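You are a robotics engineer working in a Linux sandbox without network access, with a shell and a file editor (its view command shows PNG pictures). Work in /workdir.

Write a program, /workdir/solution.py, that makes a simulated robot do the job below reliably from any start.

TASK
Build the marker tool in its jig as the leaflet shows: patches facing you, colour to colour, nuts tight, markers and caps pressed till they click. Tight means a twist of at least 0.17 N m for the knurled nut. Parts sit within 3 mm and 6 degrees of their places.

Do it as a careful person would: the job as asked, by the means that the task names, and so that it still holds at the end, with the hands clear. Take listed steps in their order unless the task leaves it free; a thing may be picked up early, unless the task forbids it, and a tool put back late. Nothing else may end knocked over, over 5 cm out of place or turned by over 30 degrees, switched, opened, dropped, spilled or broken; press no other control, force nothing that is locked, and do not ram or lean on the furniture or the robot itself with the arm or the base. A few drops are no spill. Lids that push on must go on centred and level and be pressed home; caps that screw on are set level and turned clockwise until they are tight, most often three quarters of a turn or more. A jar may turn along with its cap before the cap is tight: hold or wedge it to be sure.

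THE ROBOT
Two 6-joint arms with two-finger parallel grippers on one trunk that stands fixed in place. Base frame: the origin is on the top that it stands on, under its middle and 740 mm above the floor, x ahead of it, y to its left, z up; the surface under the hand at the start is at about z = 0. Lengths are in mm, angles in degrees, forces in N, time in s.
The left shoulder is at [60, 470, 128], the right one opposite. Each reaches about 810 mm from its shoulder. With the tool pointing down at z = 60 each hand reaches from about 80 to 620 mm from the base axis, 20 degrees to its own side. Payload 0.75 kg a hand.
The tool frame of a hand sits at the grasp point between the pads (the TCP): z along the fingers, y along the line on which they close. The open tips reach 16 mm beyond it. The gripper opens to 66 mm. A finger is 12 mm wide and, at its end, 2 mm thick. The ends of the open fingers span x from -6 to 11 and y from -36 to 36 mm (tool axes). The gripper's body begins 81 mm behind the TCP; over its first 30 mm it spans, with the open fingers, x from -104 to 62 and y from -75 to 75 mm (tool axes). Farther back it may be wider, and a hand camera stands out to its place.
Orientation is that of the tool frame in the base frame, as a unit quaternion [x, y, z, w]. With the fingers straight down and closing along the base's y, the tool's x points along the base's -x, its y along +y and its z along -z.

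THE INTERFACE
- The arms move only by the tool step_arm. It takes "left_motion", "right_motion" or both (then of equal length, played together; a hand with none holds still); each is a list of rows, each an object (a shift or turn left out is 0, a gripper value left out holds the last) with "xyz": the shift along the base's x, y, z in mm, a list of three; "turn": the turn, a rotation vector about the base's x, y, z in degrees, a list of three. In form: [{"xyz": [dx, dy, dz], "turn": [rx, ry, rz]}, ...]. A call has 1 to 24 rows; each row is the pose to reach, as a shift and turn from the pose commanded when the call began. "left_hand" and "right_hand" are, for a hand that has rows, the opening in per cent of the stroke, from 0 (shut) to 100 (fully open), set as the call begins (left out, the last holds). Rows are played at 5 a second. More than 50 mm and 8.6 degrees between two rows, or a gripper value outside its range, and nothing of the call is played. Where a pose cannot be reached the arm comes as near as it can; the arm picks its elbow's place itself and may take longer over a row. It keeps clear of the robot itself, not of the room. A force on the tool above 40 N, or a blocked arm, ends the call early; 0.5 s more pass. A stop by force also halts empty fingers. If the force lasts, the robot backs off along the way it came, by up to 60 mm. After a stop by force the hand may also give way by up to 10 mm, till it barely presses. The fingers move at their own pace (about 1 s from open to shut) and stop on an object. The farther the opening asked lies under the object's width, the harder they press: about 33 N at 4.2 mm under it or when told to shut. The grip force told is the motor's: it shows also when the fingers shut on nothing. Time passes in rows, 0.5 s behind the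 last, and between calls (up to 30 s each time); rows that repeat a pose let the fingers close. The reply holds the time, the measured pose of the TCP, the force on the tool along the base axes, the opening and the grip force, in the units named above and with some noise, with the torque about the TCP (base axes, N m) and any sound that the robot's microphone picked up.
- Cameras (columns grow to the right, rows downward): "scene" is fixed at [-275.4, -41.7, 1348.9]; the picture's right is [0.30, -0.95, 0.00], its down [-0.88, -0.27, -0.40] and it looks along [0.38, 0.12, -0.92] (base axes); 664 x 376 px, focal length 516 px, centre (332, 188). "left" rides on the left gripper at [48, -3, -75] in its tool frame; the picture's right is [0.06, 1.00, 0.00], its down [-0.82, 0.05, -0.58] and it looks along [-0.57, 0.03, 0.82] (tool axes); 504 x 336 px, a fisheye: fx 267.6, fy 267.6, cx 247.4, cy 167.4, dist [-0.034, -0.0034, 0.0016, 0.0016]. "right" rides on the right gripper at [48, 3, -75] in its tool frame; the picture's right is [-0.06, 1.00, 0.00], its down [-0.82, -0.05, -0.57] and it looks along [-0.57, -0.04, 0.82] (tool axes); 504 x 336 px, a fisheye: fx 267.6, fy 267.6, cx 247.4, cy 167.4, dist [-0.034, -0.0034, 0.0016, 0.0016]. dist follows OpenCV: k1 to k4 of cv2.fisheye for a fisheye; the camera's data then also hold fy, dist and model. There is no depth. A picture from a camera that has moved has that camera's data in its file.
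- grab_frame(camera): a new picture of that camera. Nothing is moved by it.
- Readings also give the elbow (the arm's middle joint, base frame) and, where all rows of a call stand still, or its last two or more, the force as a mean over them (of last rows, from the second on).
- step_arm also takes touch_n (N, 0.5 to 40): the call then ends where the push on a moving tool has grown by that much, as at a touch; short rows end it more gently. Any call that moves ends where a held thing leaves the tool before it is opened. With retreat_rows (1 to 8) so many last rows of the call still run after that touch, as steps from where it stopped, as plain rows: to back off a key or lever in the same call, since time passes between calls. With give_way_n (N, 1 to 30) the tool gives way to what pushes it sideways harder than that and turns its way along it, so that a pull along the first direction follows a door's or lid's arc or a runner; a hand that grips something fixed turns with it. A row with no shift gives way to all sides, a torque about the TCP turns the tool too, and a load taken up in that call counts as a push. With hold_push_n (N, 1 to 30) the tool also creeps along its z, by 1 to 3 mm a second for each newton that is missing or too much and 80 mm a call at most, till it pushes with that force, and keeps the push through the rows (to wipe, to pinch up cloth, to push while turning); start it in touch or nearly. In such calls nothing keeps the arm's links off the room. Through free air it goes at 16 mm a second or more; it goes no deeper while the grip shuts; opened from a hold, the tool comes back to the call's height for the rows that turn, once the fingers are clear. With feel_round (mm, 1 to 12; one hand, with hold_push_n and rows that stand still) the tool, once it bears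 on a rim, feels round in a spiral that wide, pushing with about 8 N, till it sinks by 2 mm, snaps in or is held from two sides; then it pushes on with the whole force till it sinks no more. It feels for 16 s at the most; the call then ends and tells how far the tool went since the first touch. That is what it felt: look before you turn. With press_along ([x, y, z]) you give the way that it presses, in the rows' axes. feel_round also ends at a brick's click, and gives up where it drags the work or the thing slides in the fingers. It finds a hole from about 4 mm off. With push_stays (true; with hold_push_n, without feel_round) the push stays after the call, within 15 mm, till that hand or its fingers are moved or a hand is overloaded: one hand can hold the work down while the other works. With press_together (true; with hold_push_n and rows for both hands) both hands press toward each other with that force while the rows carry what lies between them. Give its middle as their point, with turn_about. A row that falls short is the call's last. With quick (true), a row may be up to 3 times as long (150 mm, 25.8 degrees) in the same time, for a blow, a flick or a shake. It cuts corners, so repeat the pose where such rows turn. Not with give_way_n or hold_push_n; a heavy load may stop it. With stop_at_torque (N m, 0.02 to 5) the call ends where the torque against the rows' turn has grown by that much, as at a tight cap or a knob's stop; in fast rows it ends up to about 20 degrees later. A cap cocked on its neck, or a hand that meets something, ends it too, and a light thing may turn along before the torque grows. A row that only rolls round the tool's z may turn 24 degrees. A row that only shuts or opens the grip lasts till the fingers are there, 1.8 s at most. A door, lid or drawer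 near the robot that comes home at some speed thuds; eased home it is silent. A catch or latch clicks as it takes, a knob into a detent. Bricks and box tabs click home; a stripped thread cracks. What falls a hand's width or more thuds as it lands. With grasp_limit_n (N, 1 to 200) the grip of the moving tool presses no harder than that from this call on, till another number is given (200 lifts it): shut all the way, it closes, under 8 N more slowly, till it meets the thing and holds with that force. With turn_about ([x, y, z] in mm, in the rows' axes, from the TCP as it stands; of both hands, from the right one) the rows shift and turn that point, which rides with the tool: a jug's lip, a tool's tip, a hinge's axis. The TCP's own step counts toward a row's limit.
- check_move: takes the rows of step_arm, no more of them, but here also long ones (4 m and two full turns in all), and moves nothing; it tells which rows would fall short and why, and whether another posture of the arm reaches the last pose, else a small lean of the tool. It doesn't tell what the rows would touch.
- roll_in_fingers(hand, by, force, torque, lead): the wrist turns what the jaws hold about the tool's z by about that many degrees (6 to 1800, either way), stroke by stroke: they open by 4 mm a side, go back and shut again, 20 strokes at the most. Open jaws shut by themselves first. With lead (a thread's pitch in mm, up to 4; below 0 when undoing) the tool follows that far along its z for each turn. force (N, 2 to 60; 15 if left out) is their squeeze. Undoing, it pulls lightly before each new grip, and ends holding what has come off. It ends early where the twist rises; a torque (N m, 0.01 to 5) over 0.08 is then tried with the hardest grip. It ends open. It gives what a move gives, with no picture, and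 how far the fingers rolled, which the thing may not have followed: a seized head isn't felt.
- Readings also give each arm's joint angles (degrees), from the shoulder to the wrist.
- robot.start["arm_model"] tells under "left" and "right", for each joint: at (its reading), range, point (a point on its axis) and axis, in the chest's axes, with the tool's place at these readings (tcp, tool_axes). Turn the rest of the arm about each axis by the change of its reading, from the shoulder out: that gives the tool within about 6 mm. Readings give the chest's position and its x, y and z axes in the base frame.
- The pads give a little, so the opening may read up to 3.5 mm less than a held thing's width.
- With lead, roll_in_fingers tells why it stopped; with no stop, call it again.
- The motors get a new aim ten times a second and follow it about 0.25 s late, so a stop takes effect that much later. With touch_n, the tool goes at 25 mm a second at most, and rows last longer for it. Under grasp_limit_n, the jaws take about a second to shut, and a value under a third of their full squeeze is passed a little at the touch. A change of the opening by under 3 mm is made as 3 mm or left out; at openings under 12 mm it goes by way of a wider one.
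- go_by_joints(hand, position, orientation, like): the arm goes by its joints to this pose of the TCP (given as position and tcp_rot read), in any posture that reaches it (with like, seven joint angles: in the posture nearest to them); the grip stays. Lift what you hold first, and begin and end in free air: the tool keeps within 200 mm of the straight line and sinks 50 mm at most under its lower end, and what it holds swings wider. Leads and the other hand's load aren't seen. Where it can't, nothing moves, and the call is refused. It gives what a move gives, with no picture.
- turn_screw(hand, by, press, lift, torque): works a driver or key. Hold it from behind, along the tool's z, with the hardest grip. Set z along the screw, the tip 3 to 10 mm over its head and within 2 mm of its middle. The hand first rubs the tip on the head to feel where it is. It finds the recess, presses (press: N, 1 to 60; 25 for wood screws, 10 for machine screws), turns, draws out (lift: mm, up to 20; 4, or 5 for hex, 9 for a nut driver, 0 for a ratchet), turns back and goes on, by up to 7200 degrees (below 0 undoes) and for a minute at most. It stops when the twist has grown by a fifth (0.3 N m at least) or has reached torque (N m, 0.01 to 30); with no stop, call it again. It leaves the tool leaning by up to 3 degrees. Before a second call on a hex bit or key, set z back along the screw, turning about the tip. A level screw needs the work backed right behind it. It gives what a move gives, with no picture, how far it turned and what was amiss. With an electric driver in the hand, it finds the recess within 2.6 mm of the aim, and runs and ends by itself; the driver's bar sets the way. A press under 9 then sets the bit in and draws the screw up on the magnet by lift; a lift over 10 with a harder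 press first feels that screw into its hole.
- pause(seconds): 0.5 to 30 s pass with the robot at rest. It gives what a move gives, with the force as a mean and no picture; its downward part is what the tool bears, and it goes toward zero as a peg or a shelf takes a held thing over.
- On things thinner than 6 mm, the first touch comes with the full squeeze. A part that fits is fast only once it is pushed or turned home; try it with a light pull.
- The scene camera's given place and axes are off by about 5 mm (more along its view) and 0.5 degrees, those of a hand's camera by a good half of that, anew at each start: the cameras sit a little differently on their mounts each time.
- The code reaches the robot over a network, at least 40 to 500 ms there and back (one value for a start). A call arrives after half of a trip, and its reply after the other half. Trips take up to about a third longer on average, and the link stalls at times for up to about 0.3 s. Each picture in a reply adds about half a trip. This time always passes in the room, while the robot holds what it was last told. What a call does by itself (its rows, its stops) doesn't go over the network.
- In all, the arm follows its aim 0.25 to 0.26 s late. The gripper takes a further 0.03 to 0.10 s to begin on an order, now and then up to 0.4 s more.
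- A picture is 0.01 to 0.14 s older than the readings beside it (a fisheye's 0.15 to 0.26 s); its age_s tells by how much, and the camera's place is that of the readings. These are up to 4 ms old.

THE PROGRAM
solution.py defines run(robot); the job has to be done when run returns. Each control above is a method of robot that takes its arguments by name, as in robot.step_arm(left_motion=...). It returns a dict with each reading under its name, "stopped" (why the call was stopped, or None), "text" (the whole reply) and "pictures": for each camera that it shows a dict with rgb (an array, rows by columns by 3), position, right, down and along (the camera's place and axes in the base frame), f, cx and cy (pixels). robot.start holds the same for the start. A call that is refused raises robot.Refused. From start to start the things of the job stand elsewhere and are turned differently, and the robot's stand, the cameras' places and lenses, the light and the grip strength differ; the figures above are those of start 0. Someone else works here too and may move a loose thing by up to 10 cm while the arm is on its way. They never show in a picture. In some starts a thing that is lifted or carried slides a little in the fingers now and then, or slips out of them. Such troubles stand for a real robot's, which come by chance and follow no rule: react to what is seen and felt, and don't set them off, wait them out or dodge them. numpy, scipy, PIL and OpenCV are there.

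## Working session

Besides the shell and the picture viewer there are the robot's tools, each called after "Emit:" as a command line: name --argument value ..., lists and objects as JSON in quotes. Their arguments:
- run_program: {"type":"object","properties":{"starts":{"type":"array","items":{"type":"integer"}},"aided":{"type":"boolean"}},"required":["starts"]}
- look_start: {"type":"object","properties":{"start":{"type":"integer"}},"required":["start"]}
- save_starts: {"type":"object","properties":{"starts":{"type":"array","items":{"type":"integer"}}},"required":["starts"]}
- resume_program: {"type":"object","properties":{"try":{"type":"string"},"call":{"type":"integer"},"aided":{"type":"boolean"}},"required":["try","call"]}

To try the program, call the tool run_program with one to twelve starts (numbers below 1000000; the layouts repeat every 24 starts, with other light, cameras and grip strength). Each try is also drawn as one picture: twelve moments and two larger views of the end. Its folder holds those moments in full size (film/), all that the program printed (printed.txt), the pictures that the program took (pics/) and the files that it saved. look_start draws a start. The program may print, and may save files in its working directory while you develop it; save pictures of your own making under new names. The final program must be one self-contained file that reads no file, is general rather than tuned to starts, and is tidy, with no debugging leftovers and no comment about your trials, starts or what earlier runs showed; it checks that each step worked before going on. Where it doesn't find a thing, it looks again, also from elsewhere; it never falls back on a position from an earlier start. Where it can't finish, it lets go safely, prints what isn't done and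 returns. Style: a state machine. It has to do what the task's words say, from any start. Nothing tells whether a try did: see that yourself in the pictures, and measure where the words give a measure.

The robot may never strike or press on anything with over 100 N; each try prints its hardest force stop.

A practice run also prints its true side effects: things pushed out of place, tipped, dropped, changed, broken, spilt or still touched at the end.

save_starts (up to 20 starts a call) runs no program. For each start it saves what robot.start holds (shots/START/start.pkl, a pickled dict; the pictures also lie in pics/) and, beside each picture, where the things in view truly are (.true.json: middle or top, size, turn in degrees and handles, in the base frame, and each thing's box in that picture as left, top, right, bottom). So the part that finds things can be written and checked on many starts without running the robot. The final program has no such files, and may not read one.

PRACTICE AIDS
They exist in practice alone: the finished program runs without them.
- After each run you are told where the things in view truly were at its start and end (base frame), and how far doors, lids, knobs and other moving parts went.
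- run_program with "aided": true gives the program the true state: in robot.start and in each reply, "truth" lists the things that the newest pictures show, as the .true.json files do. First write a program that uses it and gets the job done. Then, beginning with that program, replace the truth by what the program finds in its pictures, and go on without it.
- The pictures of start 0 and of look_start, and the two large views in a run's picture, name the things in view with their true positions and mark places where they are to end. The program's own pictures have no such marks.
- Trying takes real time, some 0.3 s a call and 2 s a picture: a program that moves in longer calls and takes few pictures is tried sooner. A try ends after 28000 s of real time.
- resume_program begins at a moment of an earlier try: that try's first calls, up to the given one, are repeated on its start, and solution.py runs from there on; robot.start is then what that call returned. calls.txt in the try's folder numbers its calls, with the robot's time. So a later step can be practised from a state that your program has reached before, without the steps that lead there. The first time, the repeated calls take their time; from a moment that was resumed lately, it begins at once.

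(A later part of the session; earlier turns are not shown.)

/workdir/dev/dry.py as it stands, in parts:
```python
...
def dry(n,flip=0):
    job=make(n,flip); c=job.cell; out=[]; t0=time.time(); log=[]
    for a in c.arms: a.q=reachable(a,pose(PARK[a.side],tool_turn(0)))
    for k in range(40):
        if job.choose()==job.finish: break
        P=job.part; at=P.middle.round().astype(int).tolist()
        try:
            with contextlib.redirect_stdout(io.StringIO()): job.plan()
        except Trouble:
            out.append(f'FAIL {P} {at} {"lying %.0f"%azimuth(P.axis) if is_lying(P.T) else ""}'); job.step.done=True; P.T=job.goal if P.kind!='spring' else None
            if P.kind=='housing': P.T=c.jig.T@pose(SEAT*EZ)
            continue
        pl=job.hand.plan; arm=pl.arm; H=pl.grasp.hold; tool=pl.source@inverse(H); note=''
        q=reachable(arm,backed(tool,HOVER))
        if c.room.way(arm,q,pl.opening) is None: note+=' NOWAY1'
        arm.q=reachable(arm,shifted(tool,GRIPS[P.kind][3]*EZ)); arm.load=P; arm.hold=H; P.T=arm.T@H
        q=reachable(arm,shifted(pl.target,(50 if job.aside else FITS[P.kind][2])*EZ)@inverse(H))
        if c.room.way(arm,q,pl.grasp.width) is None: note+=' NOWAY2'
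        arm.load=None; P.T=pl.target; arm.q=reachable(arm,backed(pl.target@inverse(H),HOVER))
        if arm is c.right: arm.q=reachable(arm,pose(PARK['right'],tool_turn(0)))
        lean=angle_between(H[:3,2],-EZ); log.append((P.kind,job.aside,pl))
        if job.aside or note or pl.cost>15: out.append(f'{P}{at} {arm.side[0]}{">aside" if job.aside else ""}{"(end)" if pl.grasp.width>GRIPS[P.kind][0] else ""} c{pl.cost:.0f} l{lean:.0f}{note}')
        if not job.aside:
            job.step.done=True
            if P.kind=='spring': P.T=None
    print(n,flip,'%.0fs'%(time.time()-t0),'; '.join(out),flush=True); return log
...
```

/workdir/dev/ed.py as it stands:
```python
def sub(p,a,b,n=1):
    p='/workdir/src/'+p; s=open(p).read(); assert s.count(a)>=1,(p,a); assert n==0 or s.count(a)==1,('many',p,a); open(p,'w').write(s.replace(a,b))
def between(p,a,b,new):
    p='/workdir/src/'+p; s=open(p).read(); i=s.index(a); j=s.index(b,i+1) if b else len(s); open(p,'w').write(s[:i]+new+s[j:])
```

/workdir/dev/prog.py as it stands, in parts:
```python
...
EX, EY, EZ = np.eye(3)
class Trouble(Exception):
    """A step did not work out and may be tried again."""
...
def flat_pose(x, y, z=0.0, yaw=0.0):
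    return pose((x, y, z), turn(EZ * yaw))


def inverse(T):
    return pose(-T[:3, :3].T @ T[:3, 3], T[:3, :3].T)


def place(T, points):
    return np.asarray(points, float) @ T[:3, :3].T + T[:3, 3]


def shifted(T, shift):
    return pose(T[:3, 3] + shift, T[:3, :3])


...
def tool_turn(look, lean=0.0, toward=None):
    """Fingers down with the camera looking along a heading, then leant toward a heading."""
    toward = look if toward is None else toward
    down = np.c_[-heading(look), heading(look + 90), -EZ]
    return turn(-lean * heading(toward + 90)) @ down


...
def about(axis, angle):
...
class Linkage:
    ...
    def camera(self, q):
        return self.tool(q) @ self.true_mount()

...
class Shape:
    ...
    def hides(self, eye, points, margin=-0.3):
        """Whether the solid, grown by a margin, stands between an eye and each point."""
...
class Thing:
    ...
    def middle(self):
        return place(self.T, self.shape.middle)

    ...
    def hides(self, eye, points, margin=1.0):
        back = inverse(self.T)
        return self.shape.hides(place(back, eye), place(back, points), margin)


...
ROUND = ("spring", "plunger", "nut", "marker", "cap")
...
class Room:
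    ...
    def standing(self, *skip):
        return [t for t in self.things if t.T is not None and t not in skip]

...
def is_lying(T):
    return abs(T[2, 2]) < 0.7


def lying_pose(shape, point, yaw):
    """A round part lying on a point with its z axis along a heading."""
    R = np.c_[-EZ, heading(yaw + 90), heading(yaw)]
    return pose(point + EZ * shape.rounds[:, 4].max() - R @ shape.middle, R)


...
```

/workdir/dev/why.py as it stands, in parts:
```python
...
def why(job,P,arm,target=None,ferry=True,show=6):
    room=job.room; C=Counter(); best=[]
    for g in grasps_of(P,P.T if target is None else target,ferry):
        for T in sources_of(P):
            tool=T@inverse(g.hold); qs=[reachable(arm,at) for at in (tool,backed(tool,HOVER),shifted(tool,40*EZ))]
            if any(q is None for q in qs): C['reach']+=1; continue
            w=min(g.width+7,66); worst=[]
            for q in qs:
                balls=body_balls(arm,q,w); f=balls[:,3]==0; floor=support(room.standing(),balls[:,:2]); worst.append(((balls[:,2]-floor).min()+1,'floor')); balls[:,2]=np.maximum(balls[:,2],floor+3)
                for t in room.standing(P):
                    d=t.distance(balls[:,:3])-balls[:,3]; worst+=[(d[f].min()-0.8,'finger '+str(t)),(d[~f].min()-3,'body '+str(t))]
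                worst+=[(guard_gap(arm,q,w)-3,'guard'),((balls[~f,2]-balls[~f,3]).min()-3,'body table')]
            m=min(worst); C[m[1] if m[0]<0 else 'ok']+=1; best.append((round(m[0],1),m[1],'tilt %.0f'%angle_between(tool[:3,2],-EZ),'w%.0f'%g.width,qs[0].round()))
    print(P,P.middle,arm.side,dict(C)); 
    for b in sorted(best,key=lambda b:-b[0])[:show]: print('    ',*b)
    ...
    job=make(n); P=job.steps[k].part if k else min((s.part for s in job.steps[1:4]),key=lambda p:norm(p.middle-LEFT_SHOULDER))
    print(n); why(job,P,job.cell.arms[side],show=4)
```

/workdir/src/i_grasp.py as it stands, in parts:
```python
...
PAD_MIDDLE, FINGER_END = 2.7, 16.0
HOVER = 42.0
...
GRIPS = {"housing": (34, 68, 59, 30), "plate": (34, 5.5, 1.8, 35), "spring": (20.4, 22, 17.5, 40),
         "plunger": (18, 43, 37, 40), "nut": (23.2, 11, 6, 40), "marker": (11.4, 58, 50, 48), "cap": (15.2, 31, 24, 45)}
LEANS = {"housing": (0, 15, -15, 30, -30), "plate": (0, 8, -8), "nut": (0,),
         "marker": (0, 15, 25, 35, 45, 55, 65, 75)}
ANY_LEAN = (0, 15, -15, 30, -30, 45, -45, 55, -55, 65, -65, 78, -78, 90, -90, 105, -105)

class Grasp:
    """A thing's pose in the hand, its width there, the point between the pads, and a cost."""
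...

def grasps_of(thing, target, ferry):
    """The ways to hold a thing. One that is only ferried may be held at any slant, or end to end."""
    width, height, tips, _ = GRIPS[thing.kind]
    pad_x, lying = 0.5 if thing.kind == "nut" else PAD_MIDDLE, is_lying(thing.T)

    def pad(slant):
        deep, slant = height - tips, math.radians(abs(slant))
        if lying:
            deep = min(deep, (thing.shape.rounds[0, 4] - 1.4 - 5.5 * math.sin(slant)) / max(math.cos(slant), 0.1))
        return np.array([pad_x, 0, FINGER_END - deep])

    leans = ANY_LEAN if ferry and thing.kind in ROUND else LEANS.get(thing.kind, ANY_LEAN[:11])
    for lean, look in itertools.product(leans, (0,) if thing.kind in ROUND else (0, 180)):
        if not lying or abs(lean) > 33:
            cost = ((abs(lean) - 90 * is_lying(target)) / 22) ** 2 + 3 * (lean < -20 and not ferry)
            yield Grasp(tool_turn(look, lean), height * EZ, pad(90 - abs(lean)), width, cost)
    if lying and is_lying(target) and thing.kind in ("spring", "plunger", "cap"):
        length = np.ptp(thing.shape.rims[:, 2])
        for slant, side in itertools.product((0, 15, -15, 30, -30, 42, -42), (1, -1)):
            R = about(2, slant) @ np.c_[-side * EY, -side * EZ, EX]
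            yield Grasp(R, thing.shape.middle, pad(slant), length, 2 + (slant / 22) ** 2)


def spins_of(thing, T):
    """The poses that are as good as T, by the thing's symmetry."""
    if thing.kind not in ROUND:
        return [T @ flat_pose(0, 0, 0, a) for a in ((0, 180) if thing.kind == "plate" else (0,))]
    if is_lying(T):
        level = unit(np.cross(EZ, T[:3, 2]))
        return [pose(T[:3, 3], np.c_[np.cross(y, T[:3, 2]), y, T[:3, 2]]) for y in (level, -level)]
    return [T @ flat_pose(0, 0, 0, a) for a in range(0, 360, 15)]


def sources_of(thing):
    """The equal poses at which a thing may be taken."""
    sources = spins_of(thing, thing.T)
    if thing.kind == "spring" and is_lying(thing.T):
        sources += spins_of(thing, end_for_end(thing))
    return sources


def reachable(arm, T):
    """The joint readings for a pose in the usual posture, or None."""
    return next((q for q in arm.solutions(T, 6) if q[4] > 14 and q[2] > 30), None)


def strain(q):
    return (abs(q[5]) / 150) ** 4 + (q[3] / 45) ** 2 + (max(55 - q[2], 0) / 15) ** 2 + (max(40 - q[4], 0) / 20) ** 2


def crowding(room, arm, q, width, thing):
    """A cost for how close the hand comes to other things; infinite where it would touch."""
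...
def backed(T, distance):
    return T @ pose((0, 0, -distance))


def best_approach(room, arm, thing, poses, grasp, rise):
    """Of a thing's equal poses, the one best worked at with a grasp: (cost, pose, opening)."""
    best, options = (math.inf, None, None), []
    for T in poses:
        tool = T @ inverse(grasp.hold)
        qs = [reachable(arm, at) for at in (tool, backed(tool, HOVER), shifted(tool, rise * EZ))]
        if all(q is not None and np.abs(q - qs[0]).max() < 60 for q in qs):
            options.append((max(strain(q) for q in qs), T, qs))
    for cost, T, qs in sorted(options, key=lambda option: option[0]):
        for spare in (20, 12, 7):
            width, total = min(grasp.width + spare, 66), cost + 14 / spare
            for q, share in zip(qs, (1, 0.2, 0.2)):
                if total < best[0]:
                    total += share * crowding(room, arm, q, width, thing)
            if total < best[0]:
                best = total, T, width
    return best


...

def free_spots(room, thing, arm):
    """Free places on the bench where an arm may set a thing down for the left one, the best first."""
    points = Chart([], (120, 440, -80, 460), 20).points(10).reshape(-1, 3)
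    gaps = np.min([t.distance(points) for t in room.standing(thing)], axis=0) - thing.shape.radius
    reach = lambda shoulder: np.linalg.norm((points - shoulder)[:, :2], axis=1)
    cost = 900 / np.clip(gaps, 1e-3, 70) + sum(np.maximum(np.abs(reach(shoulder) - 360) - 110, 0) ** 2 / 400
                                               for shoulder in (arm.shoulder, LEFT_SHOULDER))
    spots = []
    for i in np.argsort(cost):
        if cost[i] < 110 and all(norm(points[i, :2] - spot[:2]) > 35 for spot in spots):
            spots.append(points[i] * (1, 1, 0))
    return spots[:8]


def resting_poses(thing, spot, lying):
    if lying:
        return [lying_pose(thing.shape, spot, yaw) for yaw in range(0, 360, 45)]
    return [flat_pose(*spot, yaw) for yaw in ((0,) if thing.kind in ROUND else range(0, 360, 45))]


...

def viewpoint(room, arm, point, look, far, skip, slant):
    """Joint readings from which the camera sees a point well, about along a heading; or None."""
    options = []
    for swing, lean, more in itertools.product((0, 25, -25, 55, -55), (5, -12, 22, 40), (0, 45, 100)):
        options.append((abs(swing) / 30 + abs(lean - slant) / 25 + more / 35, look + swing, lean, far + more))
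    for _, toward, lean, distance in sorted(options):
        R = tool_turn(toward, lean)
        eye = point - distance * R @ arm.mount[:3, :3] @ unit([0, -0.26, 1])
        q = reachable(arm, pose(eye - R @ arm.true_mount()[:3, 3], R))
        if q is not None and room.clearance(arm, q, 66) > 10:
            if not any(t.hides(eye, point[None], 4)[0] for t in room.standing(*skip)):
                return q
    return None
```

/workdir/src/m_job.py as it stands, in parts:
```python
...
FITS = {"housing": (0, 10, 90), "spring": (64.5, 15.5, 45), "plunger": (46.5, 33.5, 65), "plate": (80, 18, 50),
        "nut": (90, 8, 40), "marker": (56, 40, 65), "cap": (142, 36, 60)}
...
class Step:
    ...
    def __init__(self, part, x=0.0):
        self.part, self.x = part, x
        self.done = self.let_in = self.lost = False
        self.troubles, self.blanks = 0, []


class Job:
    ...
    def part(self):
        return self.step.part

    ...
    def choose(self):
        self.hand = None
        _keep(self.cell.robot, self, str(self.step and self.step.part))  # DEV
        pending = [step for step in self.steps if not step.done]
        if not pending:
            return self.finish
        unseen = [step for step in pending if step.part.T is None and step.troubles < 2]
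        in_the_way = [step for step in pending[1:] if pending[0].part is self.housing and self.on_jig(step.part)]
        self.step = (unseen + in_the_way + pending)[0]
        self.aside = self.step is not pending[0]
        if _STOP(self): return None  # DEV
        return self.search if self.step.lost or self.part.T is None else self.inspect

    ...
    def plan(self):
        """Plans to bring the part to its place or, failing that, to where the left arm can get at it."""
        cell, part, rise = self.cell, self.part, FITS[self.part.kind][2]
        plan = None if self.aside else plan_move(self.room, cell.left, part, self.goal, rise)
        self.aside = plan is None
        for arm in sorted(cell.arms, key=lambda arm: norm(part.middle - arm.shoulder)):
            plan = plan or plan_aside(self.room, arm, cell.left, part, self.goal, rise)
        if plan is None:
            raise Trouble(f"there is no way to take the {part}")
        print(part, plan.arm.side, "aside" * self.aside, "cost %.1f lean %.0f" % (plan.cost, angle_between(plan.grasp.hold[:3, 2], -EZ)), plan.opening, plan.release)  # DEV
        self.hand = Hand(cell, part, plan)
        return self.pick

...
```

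View /workdir/shots/13/pics/000_scene.png

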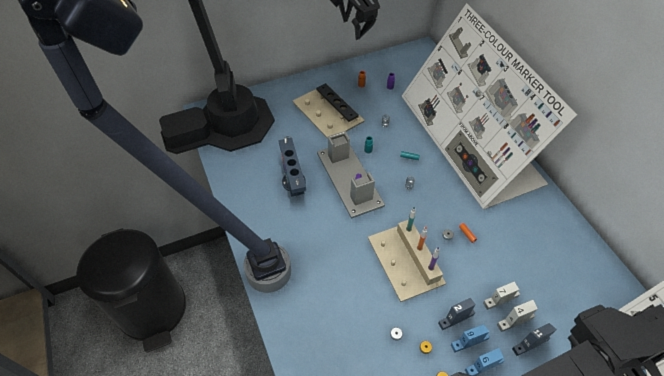

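```bash
cd /workdir/dev; pkill -f dry.py; cat /tmp/d1.txt | grep -o "^[0-9]* [01] [0-9]*s\|FAIL[^;]*\|[a-z ]*\[[^;]*NOWAY.\|[a-z ]*\[[^;]* c[2-9][0-9] l[0-9]*" | tr '\n' ' ' | sed 's/ \([0-9]* [01] [0-9]*s\)/\n\1/g' | tail -n +11; python3 - <<'E'
from ed import *
between('i_grasp.py','def grasps_of','def spins_of','''def grasps_of(thing, ferry):
    """The ways to hold a thing. One that is only ferried may be held at any slant, by an end or end to end."""
    width, height, tips, _ = GRIPS[thing.kind]
    lying, awkward = is_lying(thing.T), ferry and thing.kind in ROUND
    length = 2 * thing.shape.middle[2]

    def pad(slant, edge):
        deep, slant = height - tips, math.radians(abs(slant))
        if lying:
            deep = min(deep, (thing.shape.rounds[0, 4] - 1.4 - 5.5 * math.sin(slant)) / max(math.cos(slant), 0.1))
        return np.array([(0.5 if thing.kind == "nut" else PAD_MIDDLE) + edge, 0, FINGER_END - deep])

    places = [(height, 0, 0)]
    if awkward:
        places += [(z, 0, 5 + abs(z / length - 0.5) * 15) for z in length * np.array([0.08, 0.3, 0.92])] if lying else [
            (height, edge, 8) for edge in (-3.5, 3.5)]
    leans = ANY_LEAN if awkward else LEANS.get(thing.kind, ANY_LEAN[:11])
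    for (z, edge, extra), lean, look in itertools.product(places, leans, (0,) if thing.kind in ROUND else (0, 180)):
        if not lying or abs(lean) > 33:
            cost = extra + ((abs(lean) - 90 * (lying and ferry)) / 22) ** 2 + 3 * (lean < -20 and not ferry)
            yield Grasp(tool_turn(look, lean), z * EZ, pad(90 - abs(lean), edge), width, cost)
    if awkward and lying and thing.kind in ("spring", "plunger", "cap"):
        for edge, slant, side in itertools.product((0, -3.5, 3.5), (0, 12, -12, 22, -22, 32, -32, 42, -42), (1, -1)):
            R = about(2, slant) @ np.c_[-side * EY, -side * EZ, EX]
            cost = 2 + 6 * (edge != 0) + (slant / 22) ** 2
            yield Grasp(R, thing.shape.middle, pad(slant, edge), np.ptp(thing.shape.rims[:, 2]), cost)


''')
sub('i_grasp.py','ANY_LEAN = (0, 15, -15, 30, -30, 45, -45, 55, -55, 65, -65, 78, -78, 90, -90, 105, -105)','ANY_LEAN = (0, 12, -12, 22, -22, 32, -32, 45, -45, 55, -55, 65, -65, 78, -78, 90, -90, 105, -105, 120, -120)')
sub('i_grasp.py','ANY_LEAN[:11]','ANY_LEAN[:13]')
between('i_grasp.py','def best_approach','def free_spots','''def best_approach(room, arm, thing, poses, grasp, rise, bound=math.inf):
    """Of a thing's equal poses, the one best worked at with a grasp: (cost, pose, opening), or None."""
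    best, options = None, []
    for T in poses:
        tool = T @ inverse(grasp.hold)
        qs = [reachable(arm, at) for at in (tool, backed(tool, HOVER), shifted(tool, rise * EZ))]
        if all(q is not None and np.abs(q - qs[0]).max() < 60 for q in qs):
            options.append((max(strain(q) for q in qs), T, qs))
    for cost, T, qs in sorted(options, key=lambda option: option[0]):
        eye, point = arm.camera(qs[1])[:3, 3], place(T, [grasp.point])
        if cost < bound and not any(t.hides(eye, point, 4)[0] for t in room.standing(thing) if t.kind in ROUND):
            for spare in (20, 12, 7):
                width, total = min(grasp.width + spare, 66), cost + 14 / spare
                for q, share in zip(qs, (1, 0.2, 0.2)):
                    if total < bound:
                        total += share * crowding(room, arm, q, width, thing)
                if total < bound:
                    best, bound = (total, T, width), total
    return best


class Plan:
    """How an arm takes a thing (at one of its equal poses) and where it puts it."""

    def __init__(self, cost, arm, grasp, source, opening, target, release):
        self.cost, self.arm, self.grasp = cost, arm, grasp
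        self.source, self.opening, self.target, self.release = source, opening, target, release


def takes_of(room, arm, thing, ferry):
    """The good ways to take a thing, the best first: (cost, grasp, pose, opening)."""
    takes, bound = [], math.inf
    for grasp in sorted(grasps_of(thing, ferry), key=lambda grasp: grasp.cost):
        take = grasp.cost < bound and best_approach(room, arm, thing, sources_of(thing), grasp, GRIPS[thing.kind][3])
        if take:
            takes.append((grasp.cost + take[0], grasp, *take[1:]))
            bound = min(bound, takes[-1][0] + 5) if ferry else bound
    return sorted(takes, key=lambda take: take[0])


def plan_move(room, arm, thing, takes, target, rise):
    """The best plan to bring a thing to a target from a height above it, or None."""
    best, bound = None, math.inf
    for cost, grasp, source, opening in takes:
        put = cost + 1 < bound and best_approach(room, arm, thing, spins_of(thing, target), grasp, rise, bound - cost)
        if put:
            bound = cost + put[0]
            best = Plan(bound, arm, grasp, source, opening, *put[1:])
    return best


def plan_fit(room, arm, thing, goal, rise):
    return plan_move(room, arm, thing, takes_of(room, arm, thing, False), goal, rise)


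''')
between('i_grasp.py','def resting_poses','def viewpoint','''def resting_poses(thing, spot):
    if is_lying(thing.T) or thing.kind in ("cap", "marker"):
        return [lying_pose(thing.shape, spot, yaw) for yaw in range(0, 360, 45)]
    return [flat_pose(*spot, yaw) for yaw in ((0,) if thing.kind in ROUND else range(0, 360, 45))]


def plan_aside(room, arm, left, thing, goal, rise):
    """A plan to set a thing down on the bench, from where the left arm can bring it to its goal; or None."""
    takes, was = takes_of(room, arm, thing, True), thing.T
    for spot in free_spots(room, thing, arm) if takes else ():
        options = []
        for thing.T in resting_poses(thing, spot):
            onward = plan_fit(room, left, thing, goal, rise)
            if onward is not None:
                options.append((onward.cost, thing.T))
        thing.T = was
        for _, T in sorted(options, key=lambda option: option[0]):
            plan = plan_move(room, arm, thing, takes, T, 50)
            if plan is not None:
                return plan
    return None


''')
sub('m_job.py','plan_move(self.room, cell.left, part, self.goal, rise)','plan_fit(self.room, cell.left, part, self.goal, rise)')
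sub('m_job.py','''        self.aside = plan is None
''','''        peers = [step for step in self.steps if step.part.kind == part.kind and not step.done]
        if plan is None and part.kind == "marker" and not self.aside and self.step.put_off < 2 and len(peers) > 1:
            self.step.put_off += 1
            return self.choose
        self.aside = plan is None
''')
sub('m_job.py','''        self.troubles, self.blanks = 0, []''','''        self.troubles, self.put_off, self.blanks = 0, 0, []''')
sub('m_job.py','''        unseen = [step''','''        pending.sort(key=lambda step: (list(FITS).index(step.part.kind), step.put_off))
        unseen = [step''')
sub('m_job.py','''            raise Trouble(f"there is no way to take the {part}")''','''            self.step.put_off += 1
            raise Trouble(f"there is no way to take the {part}")''')
sub('m_job.py','''plan is None and part.kind == "marker" and not self.aside and self.step.put_off < 2 and len(peers) > 1''','''plan is None and part.kind == "marker" and not self.aside and self.step.put_off < len(peers) - 1''')
s=open('dry.py').read()
s=s.replace("job.plan()\n","nxt=job.plan()\n").replace("        pl=job.hand.plan;","        if nxt==job.choose: out.append(f'putoff {P}'); continue\n        pl=job.hand.plan;")
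open('dry.py','w').write(s)
s=open('why.py').read()
s=s.replace("grasps_of(P,P.T if target is None else target,ferry)","grasps_of(P,ferry)").replace("    print(n); why","    if n==12:\n        for s in job.steps[10:13]: s.part.T=None\n    print(n); why")
open('why.py','w').write(s)
E
python3 why.py
```

```text
10 0 15s
10 1 19s
11 0 22s
11 1 19s
17 0 17s  spring[321, 592, 10] l c23 l45 FAIL purple cap [394, -153, 8] lying 32
17 1 18s  spring[321, 592, 10] l c23 l45 FAIL purple cap [394, -153, 8] lying -148 12
orange cap [ 298. -175.   16.] right {'body other kit': 81, 'reach': 110, 'finger marker rack': 29}
     -1.6 body other kit tilt 0 w49 [ 51.  15. 111.   0.  54.  49.]
     -1.6 body other kit tilt 0 w49 [  52.   14.  112.    0.   54. -130.]
     -2.2 finger marker rack tilt 0 w49 [  51.   15.  111.    0.   54. -131.]
     -4.1 body other kit tilt 12 w49 [ 56.  12. 116. -14.  45.  63.]
13
purple cap [278. 135.  18.] left {'finger jig': 86, 'reach': 110, 'body jig': 10, 'ok': 7, 'body housing': 7}
     2.2 finger jig tilt 0 w15 [ 55.  17. 107.   0.  56. -69.]
     2.2 finger jig tilt 0 w15 [ 54.  17. 108.   0.  56. 110.]
     2.2 finger jig tilt 15 w15 [ 47.  15. 111.  19.  52. -89.]
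     2.2 finger jig tilt 15 w15 [ 46.  15. 112.  19.  51.  90.]
13
purple cap [278. 135.  18.] right {'finger jig': 23, 'reach': 195, 'body jig': 2}
     -10.6 finger jig tilt 25 w15 [  72.   54.   45.   -8.   57. -161.]
     -11.4 finger jig tilt 35 w15 [ 73.  48.  60. -15.  39.  26.]
     -11.4 body jig tilt 25 w15 [72. 55. 42. -8. 59. 18.]
     -12.2 finger jig tilt 25 w15 [  72.   51.   51.   -8.   54. -160.]
14
spring [121. 363.  15.] left {'guard': 471, 'body foot': 145, 'reach': 657, 'body housing': 44, 'body jig': 40, 'body table': 19, 'body plate rack': 6, 'floor': 129, 'ok': 1}
     1.0 guard tilt 22 w20 [ 61. -11. 148.  -1.  65.  -1.]
     -0.9 body housing tilt 32 w20 [ 62.  -2. 142.  -1.  71.  -1.]
     -1.5 guard tilt 22 w20 [ 55. -11. 148.   3.  65.   6.]
     -1.9 guard tilt 32 w20 [ 54.  -2. 143.   4.  71.   4.]
16
spring [188. 485.  10.] left {'guard': 140, 'reach': 272, 'body foot': 18, 'body plate': 6, 'ok': 4}
     1.6 guard tilt 22 w30 [  1.  -8. 148.  -5.  62.  -8.]
     1.6 guard tilt 22 w30 [  1.  -8. 148.  -5.  62.  -8.]
     1.1 finger plate rack tilt 32 w30 [  2.   1. 143.  -6.  68.  -6.]
     1.1 finger plate rack tilt 32 w30 [  2.   1. 143.  -6.  68.  -6.]
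```

```bash
cd /workdir; ls; wc -l src/*.py
```

```text
dev
pics
runs
shots
solution.py
src
start0
v
   214 src/a_core.py
   187 src/b_arm.py
   189 src/c_view.py
   134 src/d_shapes.py
   113 src/e_fit.py
    40 src/f_parts.py
   145 src/g_room.py
   393 src/h_find.py
   200 src/i_grasp.py
   168 src/k_cell.py
   213 src/l_hands.py
   266 src/m_job.py
  2262 total
```

```bash
cd /workdir; cat src/a_core.py src/b_arm.py
```

```text
import itertools
import math

import cv2
import numpy as np
from scipy import ndimage
from scipy.spatial.transform import Rotation

cv2.setNumThreads(1)

# ------------------------------------------------------------------ geometry
# Lengths are in mm and angles in degrees; a pose is a 4 x 4 matrix.

EX, EY, EZ = np.eye(3)


class Trouble(Exception):
    """A step did not work out and may be tried again."""


def unit(v):
    v = np.asarray(v, float)
    return v / (np.linalg.norm(v, axis=-1, keepdims=True) + 1e-12)


def norm(v):
    return float(np.linalg.norm(v))


def wrap(angle, period=360.0):
    return (angle + period / 2) % period - period / 2


def heading(angle):
    return np.array([math.cos(math.radians(angle)), math.sin(math.radians(angle)), 0.0])


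def azimuth(v):
    return math.degrees(math.atan2(v[1], v[0]))


def angle_between(a, b):
    return math.degrees(math.atan2(norm(np.cross(a, b)), float(np.dot(a, b))))


def turn(vector):
    """Rotation matrix of a rotation vector."""
    return cv2.Rodrigues(np.radians(np.asarray(vector, float)))[0]


def turn_of(R):
    """Rotation vector of a rotation matrix."""
    return Rotation.from_matrix(R).as_rotvec(degrees=True)


def turn_onto(a, b):
    """The least rotation that takes direction a to direction b."""
    axis = np.cross(a, b)
    if norm(axis) < 1e-9:
        axis = np.cross(a, EX if abs(a[0]) < 0.9 else EY)
    return turn(unit(axis) * angle_between(a, b))


def pose(p=(0, 0, 0), R=None):
    T = np.eye(4)
    T[:3, 3] = p
    if R is not None:
        T[:3, :3] = R
    return T


def flat_pose(x, y, z=0.0, yaw=0.0):
    return pose((x, y, z), turn(EZ * yaw))


def inverse(T):
    return pose(-T[:3, :3].T @ T[:3, 3], T[:3, :3].T)


def place(T, points):
    return np.asarray(points, float) @ T[:3, :3].T + T[:3, 3]


def shifted(T, shift):
    return pose(T[:3, 3] + shift, T[:3, :3])


def twisted(T, twist, about=None):
    """T shifted by twist[:3] and turned by twist[3:] about a point."""
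    about = T[:3, 3] if about is None else about
    R = turn(twist[3:])
    return pose(about + R @ (T[:3, 3] - about) + twist[:3], R @ T[:3, :3])


def twist_between(A, B):
    return np.r_[B[:3, 3] - A[:3, 3], turn_of(B[:3, :3] @ A[:3, :3].T)]


def yaw_of(T):
    return azimuth(T[:3, 0])


def tool_turn(look, lean=0.0, toward=None):
    """Fingers down with the camera looking along a heading, then leant toward a heading."""
    toward = look if toward is None else toward
    down = np.c_[-heading(look), heading(look + 90), -EZ]
    return turn(-lean * heading(toward + 90)) @ down


# ---------------------------------------------------------------- kinematics

UPPER_ARM = np.array([60.0, 0.0, 300.0])
FOREARM, HAND = 300.0, 200.0
TOOL_AXES = np.array([[0, 0, 1.0], [0, 1, 0], [-1, 0, 0]])
JOINT_RANGE = np.array([[-175, 175], [-104, 70], [18, 178], [-175, 175], [-105, 126], [-175, 175.0]])


def about(axis, angle):
    c, s = math.cos(math.radians(angle)), math.sin(math.radians(angle))
    if axis == 0:
        return np.array([[1, 0, 0], [0, c, -s], [0, s, c]])
    if axis == 1:
        return np.array([[c, 0, s], [0, 1, 0], [-s, 0, c]])
    return np.array([[c, -s, 0], [s, c, 0], [0, 0, 1]])


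class Linkage:
    """An arm's nominal kinematics, and the corrections that make them true.

    The corrections are six joint offsets, a shift and a turn of the camera on
    its mount (tool axes) and a shift of the arm's base.
    """

    def __init__(self, side):
        self.sign = -1.0 if side == "left" else 1.0
        self.shoulder = np.array([60.0, -470.0 * self.sign, 127.8])
        along = np.array([0, 0, 1.0]) @ about(1, 35.0)
        self.mount = pose((48.0, 3.0 * self.sign, -75.0),
                          about(2, 3.5 * self.sign) @ np.c_[EY, np.cross(along, EY), along])
        self.fix = np.zeros(15)

    def chain(self, q):
        """The tool's pose, and a point on each joint's axis with its direction."""
        g = self.sign
        R1 = about(2, g * q[0])
        R2 = R1 @ about(1, q[1])
        R3 = R2 @ about(1, q[2] - 90)
        R4 = R3 @ about(0, g * q[3])
        R5 = R4 @ about(1, q[4])
        R6 = R5 @ about(0, g * q[5])
        elbow = self.shoulder + R2 @ UPPER_ARM
        wrist = elbow + R3[:, 0] * FOREARM
        points = np.array([self.shoulder, self.shoulder, elbow, wrist, wrist, wrist])
        axes = np.array([g * EZ, R1[:, 1], R1[:, 1], g * R3[:, 0], R4[:, 1], g * R5[:, 0]])
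        return pose(wrist + R6[:, 0] * HAND, R6 @ TOOL_AXES), points, axes

    def nominal(self, q):
        return self.chain(q)[0]

    def jacobian(self, q, point):
        """Shift of a point and turn of the tool for a degree of each joint."""
        _, points, axes = self.chain(q)
        return np.vstack([np.radians(np.cross(axes, point - points)).T, axes.T])

    def refine(self, q, T):
        """The joint angles next to q that give the nominal pose T."""
        for _ in range(2):
            now = self.nominal(q)
            J = self.jacobian(q, now[:3, 3])
            q = q + np.linalg.solve(J.T @ J + 1e-3 * np.eye(6), J.T @ twist_between(now, T))
        return q

    def tool(self, q):
        return shifted(self.nominal(q + self.fix[:6]), self.fix[12:])

    def true_mount(self):
        return twisted(self.mount, self.fix[6:12])

    def camera(self, q):
        return self.tool(q) @ self.true_mount()

    def camera_jacobian(self, q):
        """Twist of the camera about its own place for each correction."""
        tool = self.tool(q)
        J = np.zeros((6, 15))
        J[:, :6] = self.jacobian(q + self.fix[:6], (tool @ self.true_mount())[:3, 3] - self.fix[12:])
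        J[:3, 6:9] = J[3:, 9:12] = tool[:3, :3]
        J[:3, 12:] = np.eye(3)
        return J

    def solutions(self, T, margin=3.0):
        """All joint readings within range at which the tool truly has the pose T."""
        g, upper = self.sign, norm(UPPER_ARM)
        w = T[:3, 3] - self.fix[12:] - T[:3, 2] * HAND - self.shoulder
        d, flat = norm(w), math.hypot(w[0], w[1])
        if not 40 < d < upper + FOREARM - 0.5:
            return []
        crook = math.degrees(math.atan2(UPPER_ARM[0], UPPER_ARM[2]))
        rise = math.atan2(w[2], flat) + math.acos((upper ** 2 + d * d - FOREARM ** 2) / (2 * upper * d))
        q2 = 90 - math.degrees(rise) - crook
        q3 = 180 + crook - math.degrees(math.acos((upper ** 2 + FOREARM ** 2 - d * d) / (2 * upper * FOREARM)))
        M = (about(2, azimuth(w)) @ about(1, q2 + q3 - 90)).T @ T[:3, :3] @ TOOL_AXES.T
        q5 = math.degrees(math.acos(min(1.0, max(-1.0, M[0, 0]))))
        q4, q6 = azimuth((-M[2, 0], M[1, 0])), azimuth((M[0, 2], M[0, 1]))
        found = []
        for a, b, c in ((q4, q5, q6), (q4 + 180, -q5, q6 + 180)):
            q = np.array([g * azimuth(w), q2, q3, wrap(g * a), b, wrap(g * c)]) - self.fix[:6]
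            if np.all(q > JOINT_RANGE[:, 0] + margin) and np.all(q < JOINT_RANGE[:, 1] - margin):
                found.append(q)
        return found

    def solve(self, T, near, margin=1.0):
        found = self.solutions(T, margin)
        return min(found, key=lambda q: norm(q - near)) if found else None


# -------------------------------------------------------------------- motion

# How far each joint trails its aim: an offset, its sag for 100 mm of its load's lever, its friction, and
# the friction's growth with that lever. The values are refined as the arm moves.
LAG = np.array([[0, 0, 0.17, 0], [0.1, -0.36, 0.22, 0.21], [0.1, -0.18, 0.2, 0.09],
                [0, 0, 0.12, 0], [-0.05, -0.15, 0.22, 0], [0, 0, 0.2, 0]])
LAG_SPREAD = np.array([[0.1, 0, 0.08, 0], [0.15, 0.15, 0.1, 0.08], [0.15, 0.07, 0.1, 0.04],
                       [0.1, 0.2, 0.07, 0], [0.1, 0.2, 0.08, 0.1], [0.1, 0, 0.08, 0]])
GIVE = np.array([0.3, 0.3, 0.13, 0.3, 0.15, 3.5])  # degrees for each N m
BEARING = 13.0  # N upward, more than the joints' friction feigns


class Arm(Linkage):
    """Moves one arm in true coordinates, making up for its joints' friction."""

    def __init__(self, cell, side):
        super().__init__(side)
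        self.cell, self.side = cell, side
        self.lag_model, self.lag_doubt = LAG.copy(), np.array([np.diag(spread ** 2) for spread in LAG_SPREAD])
        self.way = np.zeros(6)
        self.reading_bias, self.cast = [], np.zeros(2, np.float32)
        self.q = self.width = self.force = self.torque = self.read = None
        self.take(cell.robot.start)
        self.aim = self.aim_q = self.astray = None
        self.forget_aim()
        self.opening, self.load, self.hold = 100.0, None, None

    def take(self, reply):
        get = lambda name: reply[f"{self.side}_{name}"]
        self.read = pose(get("position"), Rotation.from_quat(get("tcp_rot")).as_matrix())
        self.q = self.refine(np.delete(np.array(get("joint angles"), float), 2), self.read)
        self.width = get("width")
        self.force = np.array(reply.get(f"{self.side}_mean force", get("force")))
        self.torque = np.array(get("ft_torque"))

    @property
    def T(self):
        return self.tool(self.q)

    def forget_aim(self):
        """After a stop or a push the robot aims somewhere near the pose that it measures."""
        self.aim, self.aim_q, self.astray = self.read, self.q.copy(), True

    def renew_aim(self):
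        """Gives the robot a known aim again, where the arm stands in free air."""
        q = self.q + self.lag(self.q, 0)
        T = self.nominal(q)
        try:
            reply = self.cell.call("go_by_joints", hand=self.side, position=T[:3, 3].tolist(),
                                   orientation=Rotation.from_matrix(T[:3, :3]).as_quat().tolist(),
                                   like=np.insert(q, 2, 0).tolist())
        except self.cell.robot.Refused:
            return
        if reply["stopped"]:
            self.forget_aim()
        else:
            self.aim, self.aim_q, self.astray = T, q, False

    def rows(self, poses):
        twists = [twist_between(self.aim, T) for T in poses]
        return [{"xyz": t[:3].tolist(), "turn": t[3:].tolist()} for t in twists]

    def play(self, aims, width=None, **options):
        """Commands joint aims as they are, row by row. Returns the last reply."""
        if width is not None:
            self.opening = float(np.clip(width / 0.66, 0, 100))
            options[f"{self.side}_hand"] = self.opening
        reply = None
        for first in range(0, len(aims), 24):
            part = aims[first:first + 24]
            poses = [self.nominal(q) for q in part]
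            reply = self.cell.call("step_arm", **{f"{self.side}_motion": self.rows(poses)}, **options)
            if reply["stopped"] or "out of reach" in reply["text"]:
                self.forget_aim()
                reply["stopped"] = reply["stopped"] or "out of reach"
                break
            self.aim, self.aim_q = poses[-1], part[-1]
        if "hold_push_n" in options:
            self.forget_aim()
        return reply

    def subdivide(self, aims, speed):
        """Joint aims with rows put in so that no step is longer than speed allows."""
        out, last = [], self.aim_q
        for q in aims:
            fine = [self.nominal(last + (q - last) * t) for t in np.linspace(0, 1, 5)]
            steps = [twist_between(a, b) for a, b in zip(fine, fine[1:])]
            need = 4 * max(max(norm(s[:3]) / speed, norm(s[3:]) / 7.6) for s in steps)
            count = max(1, math.ceil(max(need, np.abs(q - last).max() / 12)))
            out += [last + (q - last) * (i + 1) / count for i in range(count)]
            last = q
        return out

    def lag_terms(self, q, way):
        T, points, axes = self.chain(q)
        masses = ((points[2], 0.2 * (np.arange(6) < 2)), (points[3], 0.2), (points[3] + 100 * T[:3, 2], 0.6))
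        lever = sum(share * (np.cross(EZ, at - points) * axes).sum(1) for at, share in masses) / 100
        return np.c_[np.ones(6), lever, way * np.ones(6), way * np.abs(lever)]

    def lag(self, q, way):
        """How far the aims lie from joints that turn up (1) or down (-1), or rest free of friction (0)."""
        return (self.lag_terms(q, way) * self.lag_model).sum(1)

    def lead(self, path):
        """The aims that bring the joints along a path in spite of their friction."""
        aims, last, lead = [], self.q, self.aim_q - self.q
        for q in path:
            moving = np.abs(q - last) > 0.04
            self.way = np.where(moving, np.sign(q - last), self.way)
            lead = np.where(moving, self.lag(q, self.way), lead)
            last = np.where(moving, q, last)
            aims.append(last + lead)
        return aims

    def follow(self, path, speed=42.0, rest=1, free=True, width=None, **options):
        """Goes through joint readings. In free air it learns how far the joints trail."""
        before = self.q if len(path) < 2 else path[-2]
        aims = self.subdivide(self.lead(path), speed)
        reply = self.play(aims + aims[-1:] * rest, width, **options)
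        if reply["stopped"]:
            if free:
                raise Trouble(f"the {self.side} arm was stopped: {reply['stopped']}")
            return reply
        if free and rest and norm(self.miss(self.tool(path[-1]))) > 30:
            self.forget_aim()
            raise Trouble(f"the {self.side} arm did not get where it was sent")
        if free and self.astray:
            self.renew_aim()
        elif free and rest:
            self.learn(np.abs(path[-1] - before) > 0.08)
        return reply

    def learn(self, driven):
        """Takes note of how far the joints that were driven now trail."""
        terms, surprise = self.lag_terms(self.q, self.way), self.aim_q - self.q - self.lag(self.q, self.way)
        for j in np.flatnonzero(driven):
            doubt = self.lag_doubt[j]
            doubt[0, 0] += 0.04 ** 2 + 0.1 * min(max(abs(surprise[j]) - 0.3, 0), 0.5) ** 2
            gain = doubt @ terms[j] / (terms[j] @ doubt @ terms[j] + 0.15 ** 2)
            self.lag_model[j] += gain * np.clip(surprise[j], -0.8, 0.8)
            doubt -= np.outer(gain, terms[j] @ doubt)

    def line(self, T, start=None, step=20.0):
        """Joint readings along the straight line to T, or None where there are none."""
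        q = self.q if start is None else start
        first = self.tool(q)
        twist = twist_between(first, T)
        count = max(1, math.ceil(max(norm(twist[:3]) / step, norm(twist[3:]) / 6)))
        path = []
        for i in range(count):
            new = self.solve(twisted(first, twist * (i + 1) / count), q)
            if new is None or np.abs(new - q).max() > 45:
                return None
            path.append(new)
            q = new
        return path

    def move(self, T, speed=30.0, **options):
        path = self.line(T, step=0.8 * speed)
        if path is None:
            raise Trouble(f"the {self.side} arm has no straight way")
        return self.follow(path, speed + 14, **options)

    def miss(self, T, point=(0, 0, 0)):
        """How far a point of the tool is from where it would be with the tool at T."""
        return place(T, point) - place(self.T, point)

    def settle(self, T, point=(0, 0, 0), side=0.5, height=1.0, tries=6):
        """Corrects the pose until the tool's point is within the given bounds, or rises off what it bears on."""
        for _ in range(tries):
            if self.force[2] > BEARING:
                T = shifted(T, (height + 0.3 - self.miss(T, point)[2]) * EZ)
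            miss = self.miss(T, point)
            if norm(miss[:2]) < side and abs(miss[2]) < height and norm(twist_between(self.T, T)[3:]) < 1.0:
                return True
            self.move(T)
        return False

    def bend(self, force, point):
        """How far the joints' aims have to lie beyond a touch for the tool to press with a force at a point."""
        return GIVE * (np.degrees(self.jacobian(self.q, point)[:3]).T @ force) / 1000

    def grip(self, width, rows=1, **options):
        """Works the fingers with the joints aimed at the middle of their friction, where they don't creep."""
        return self.play([self.q + self.lag(self.q, 0)] * rows, width, **options)
```

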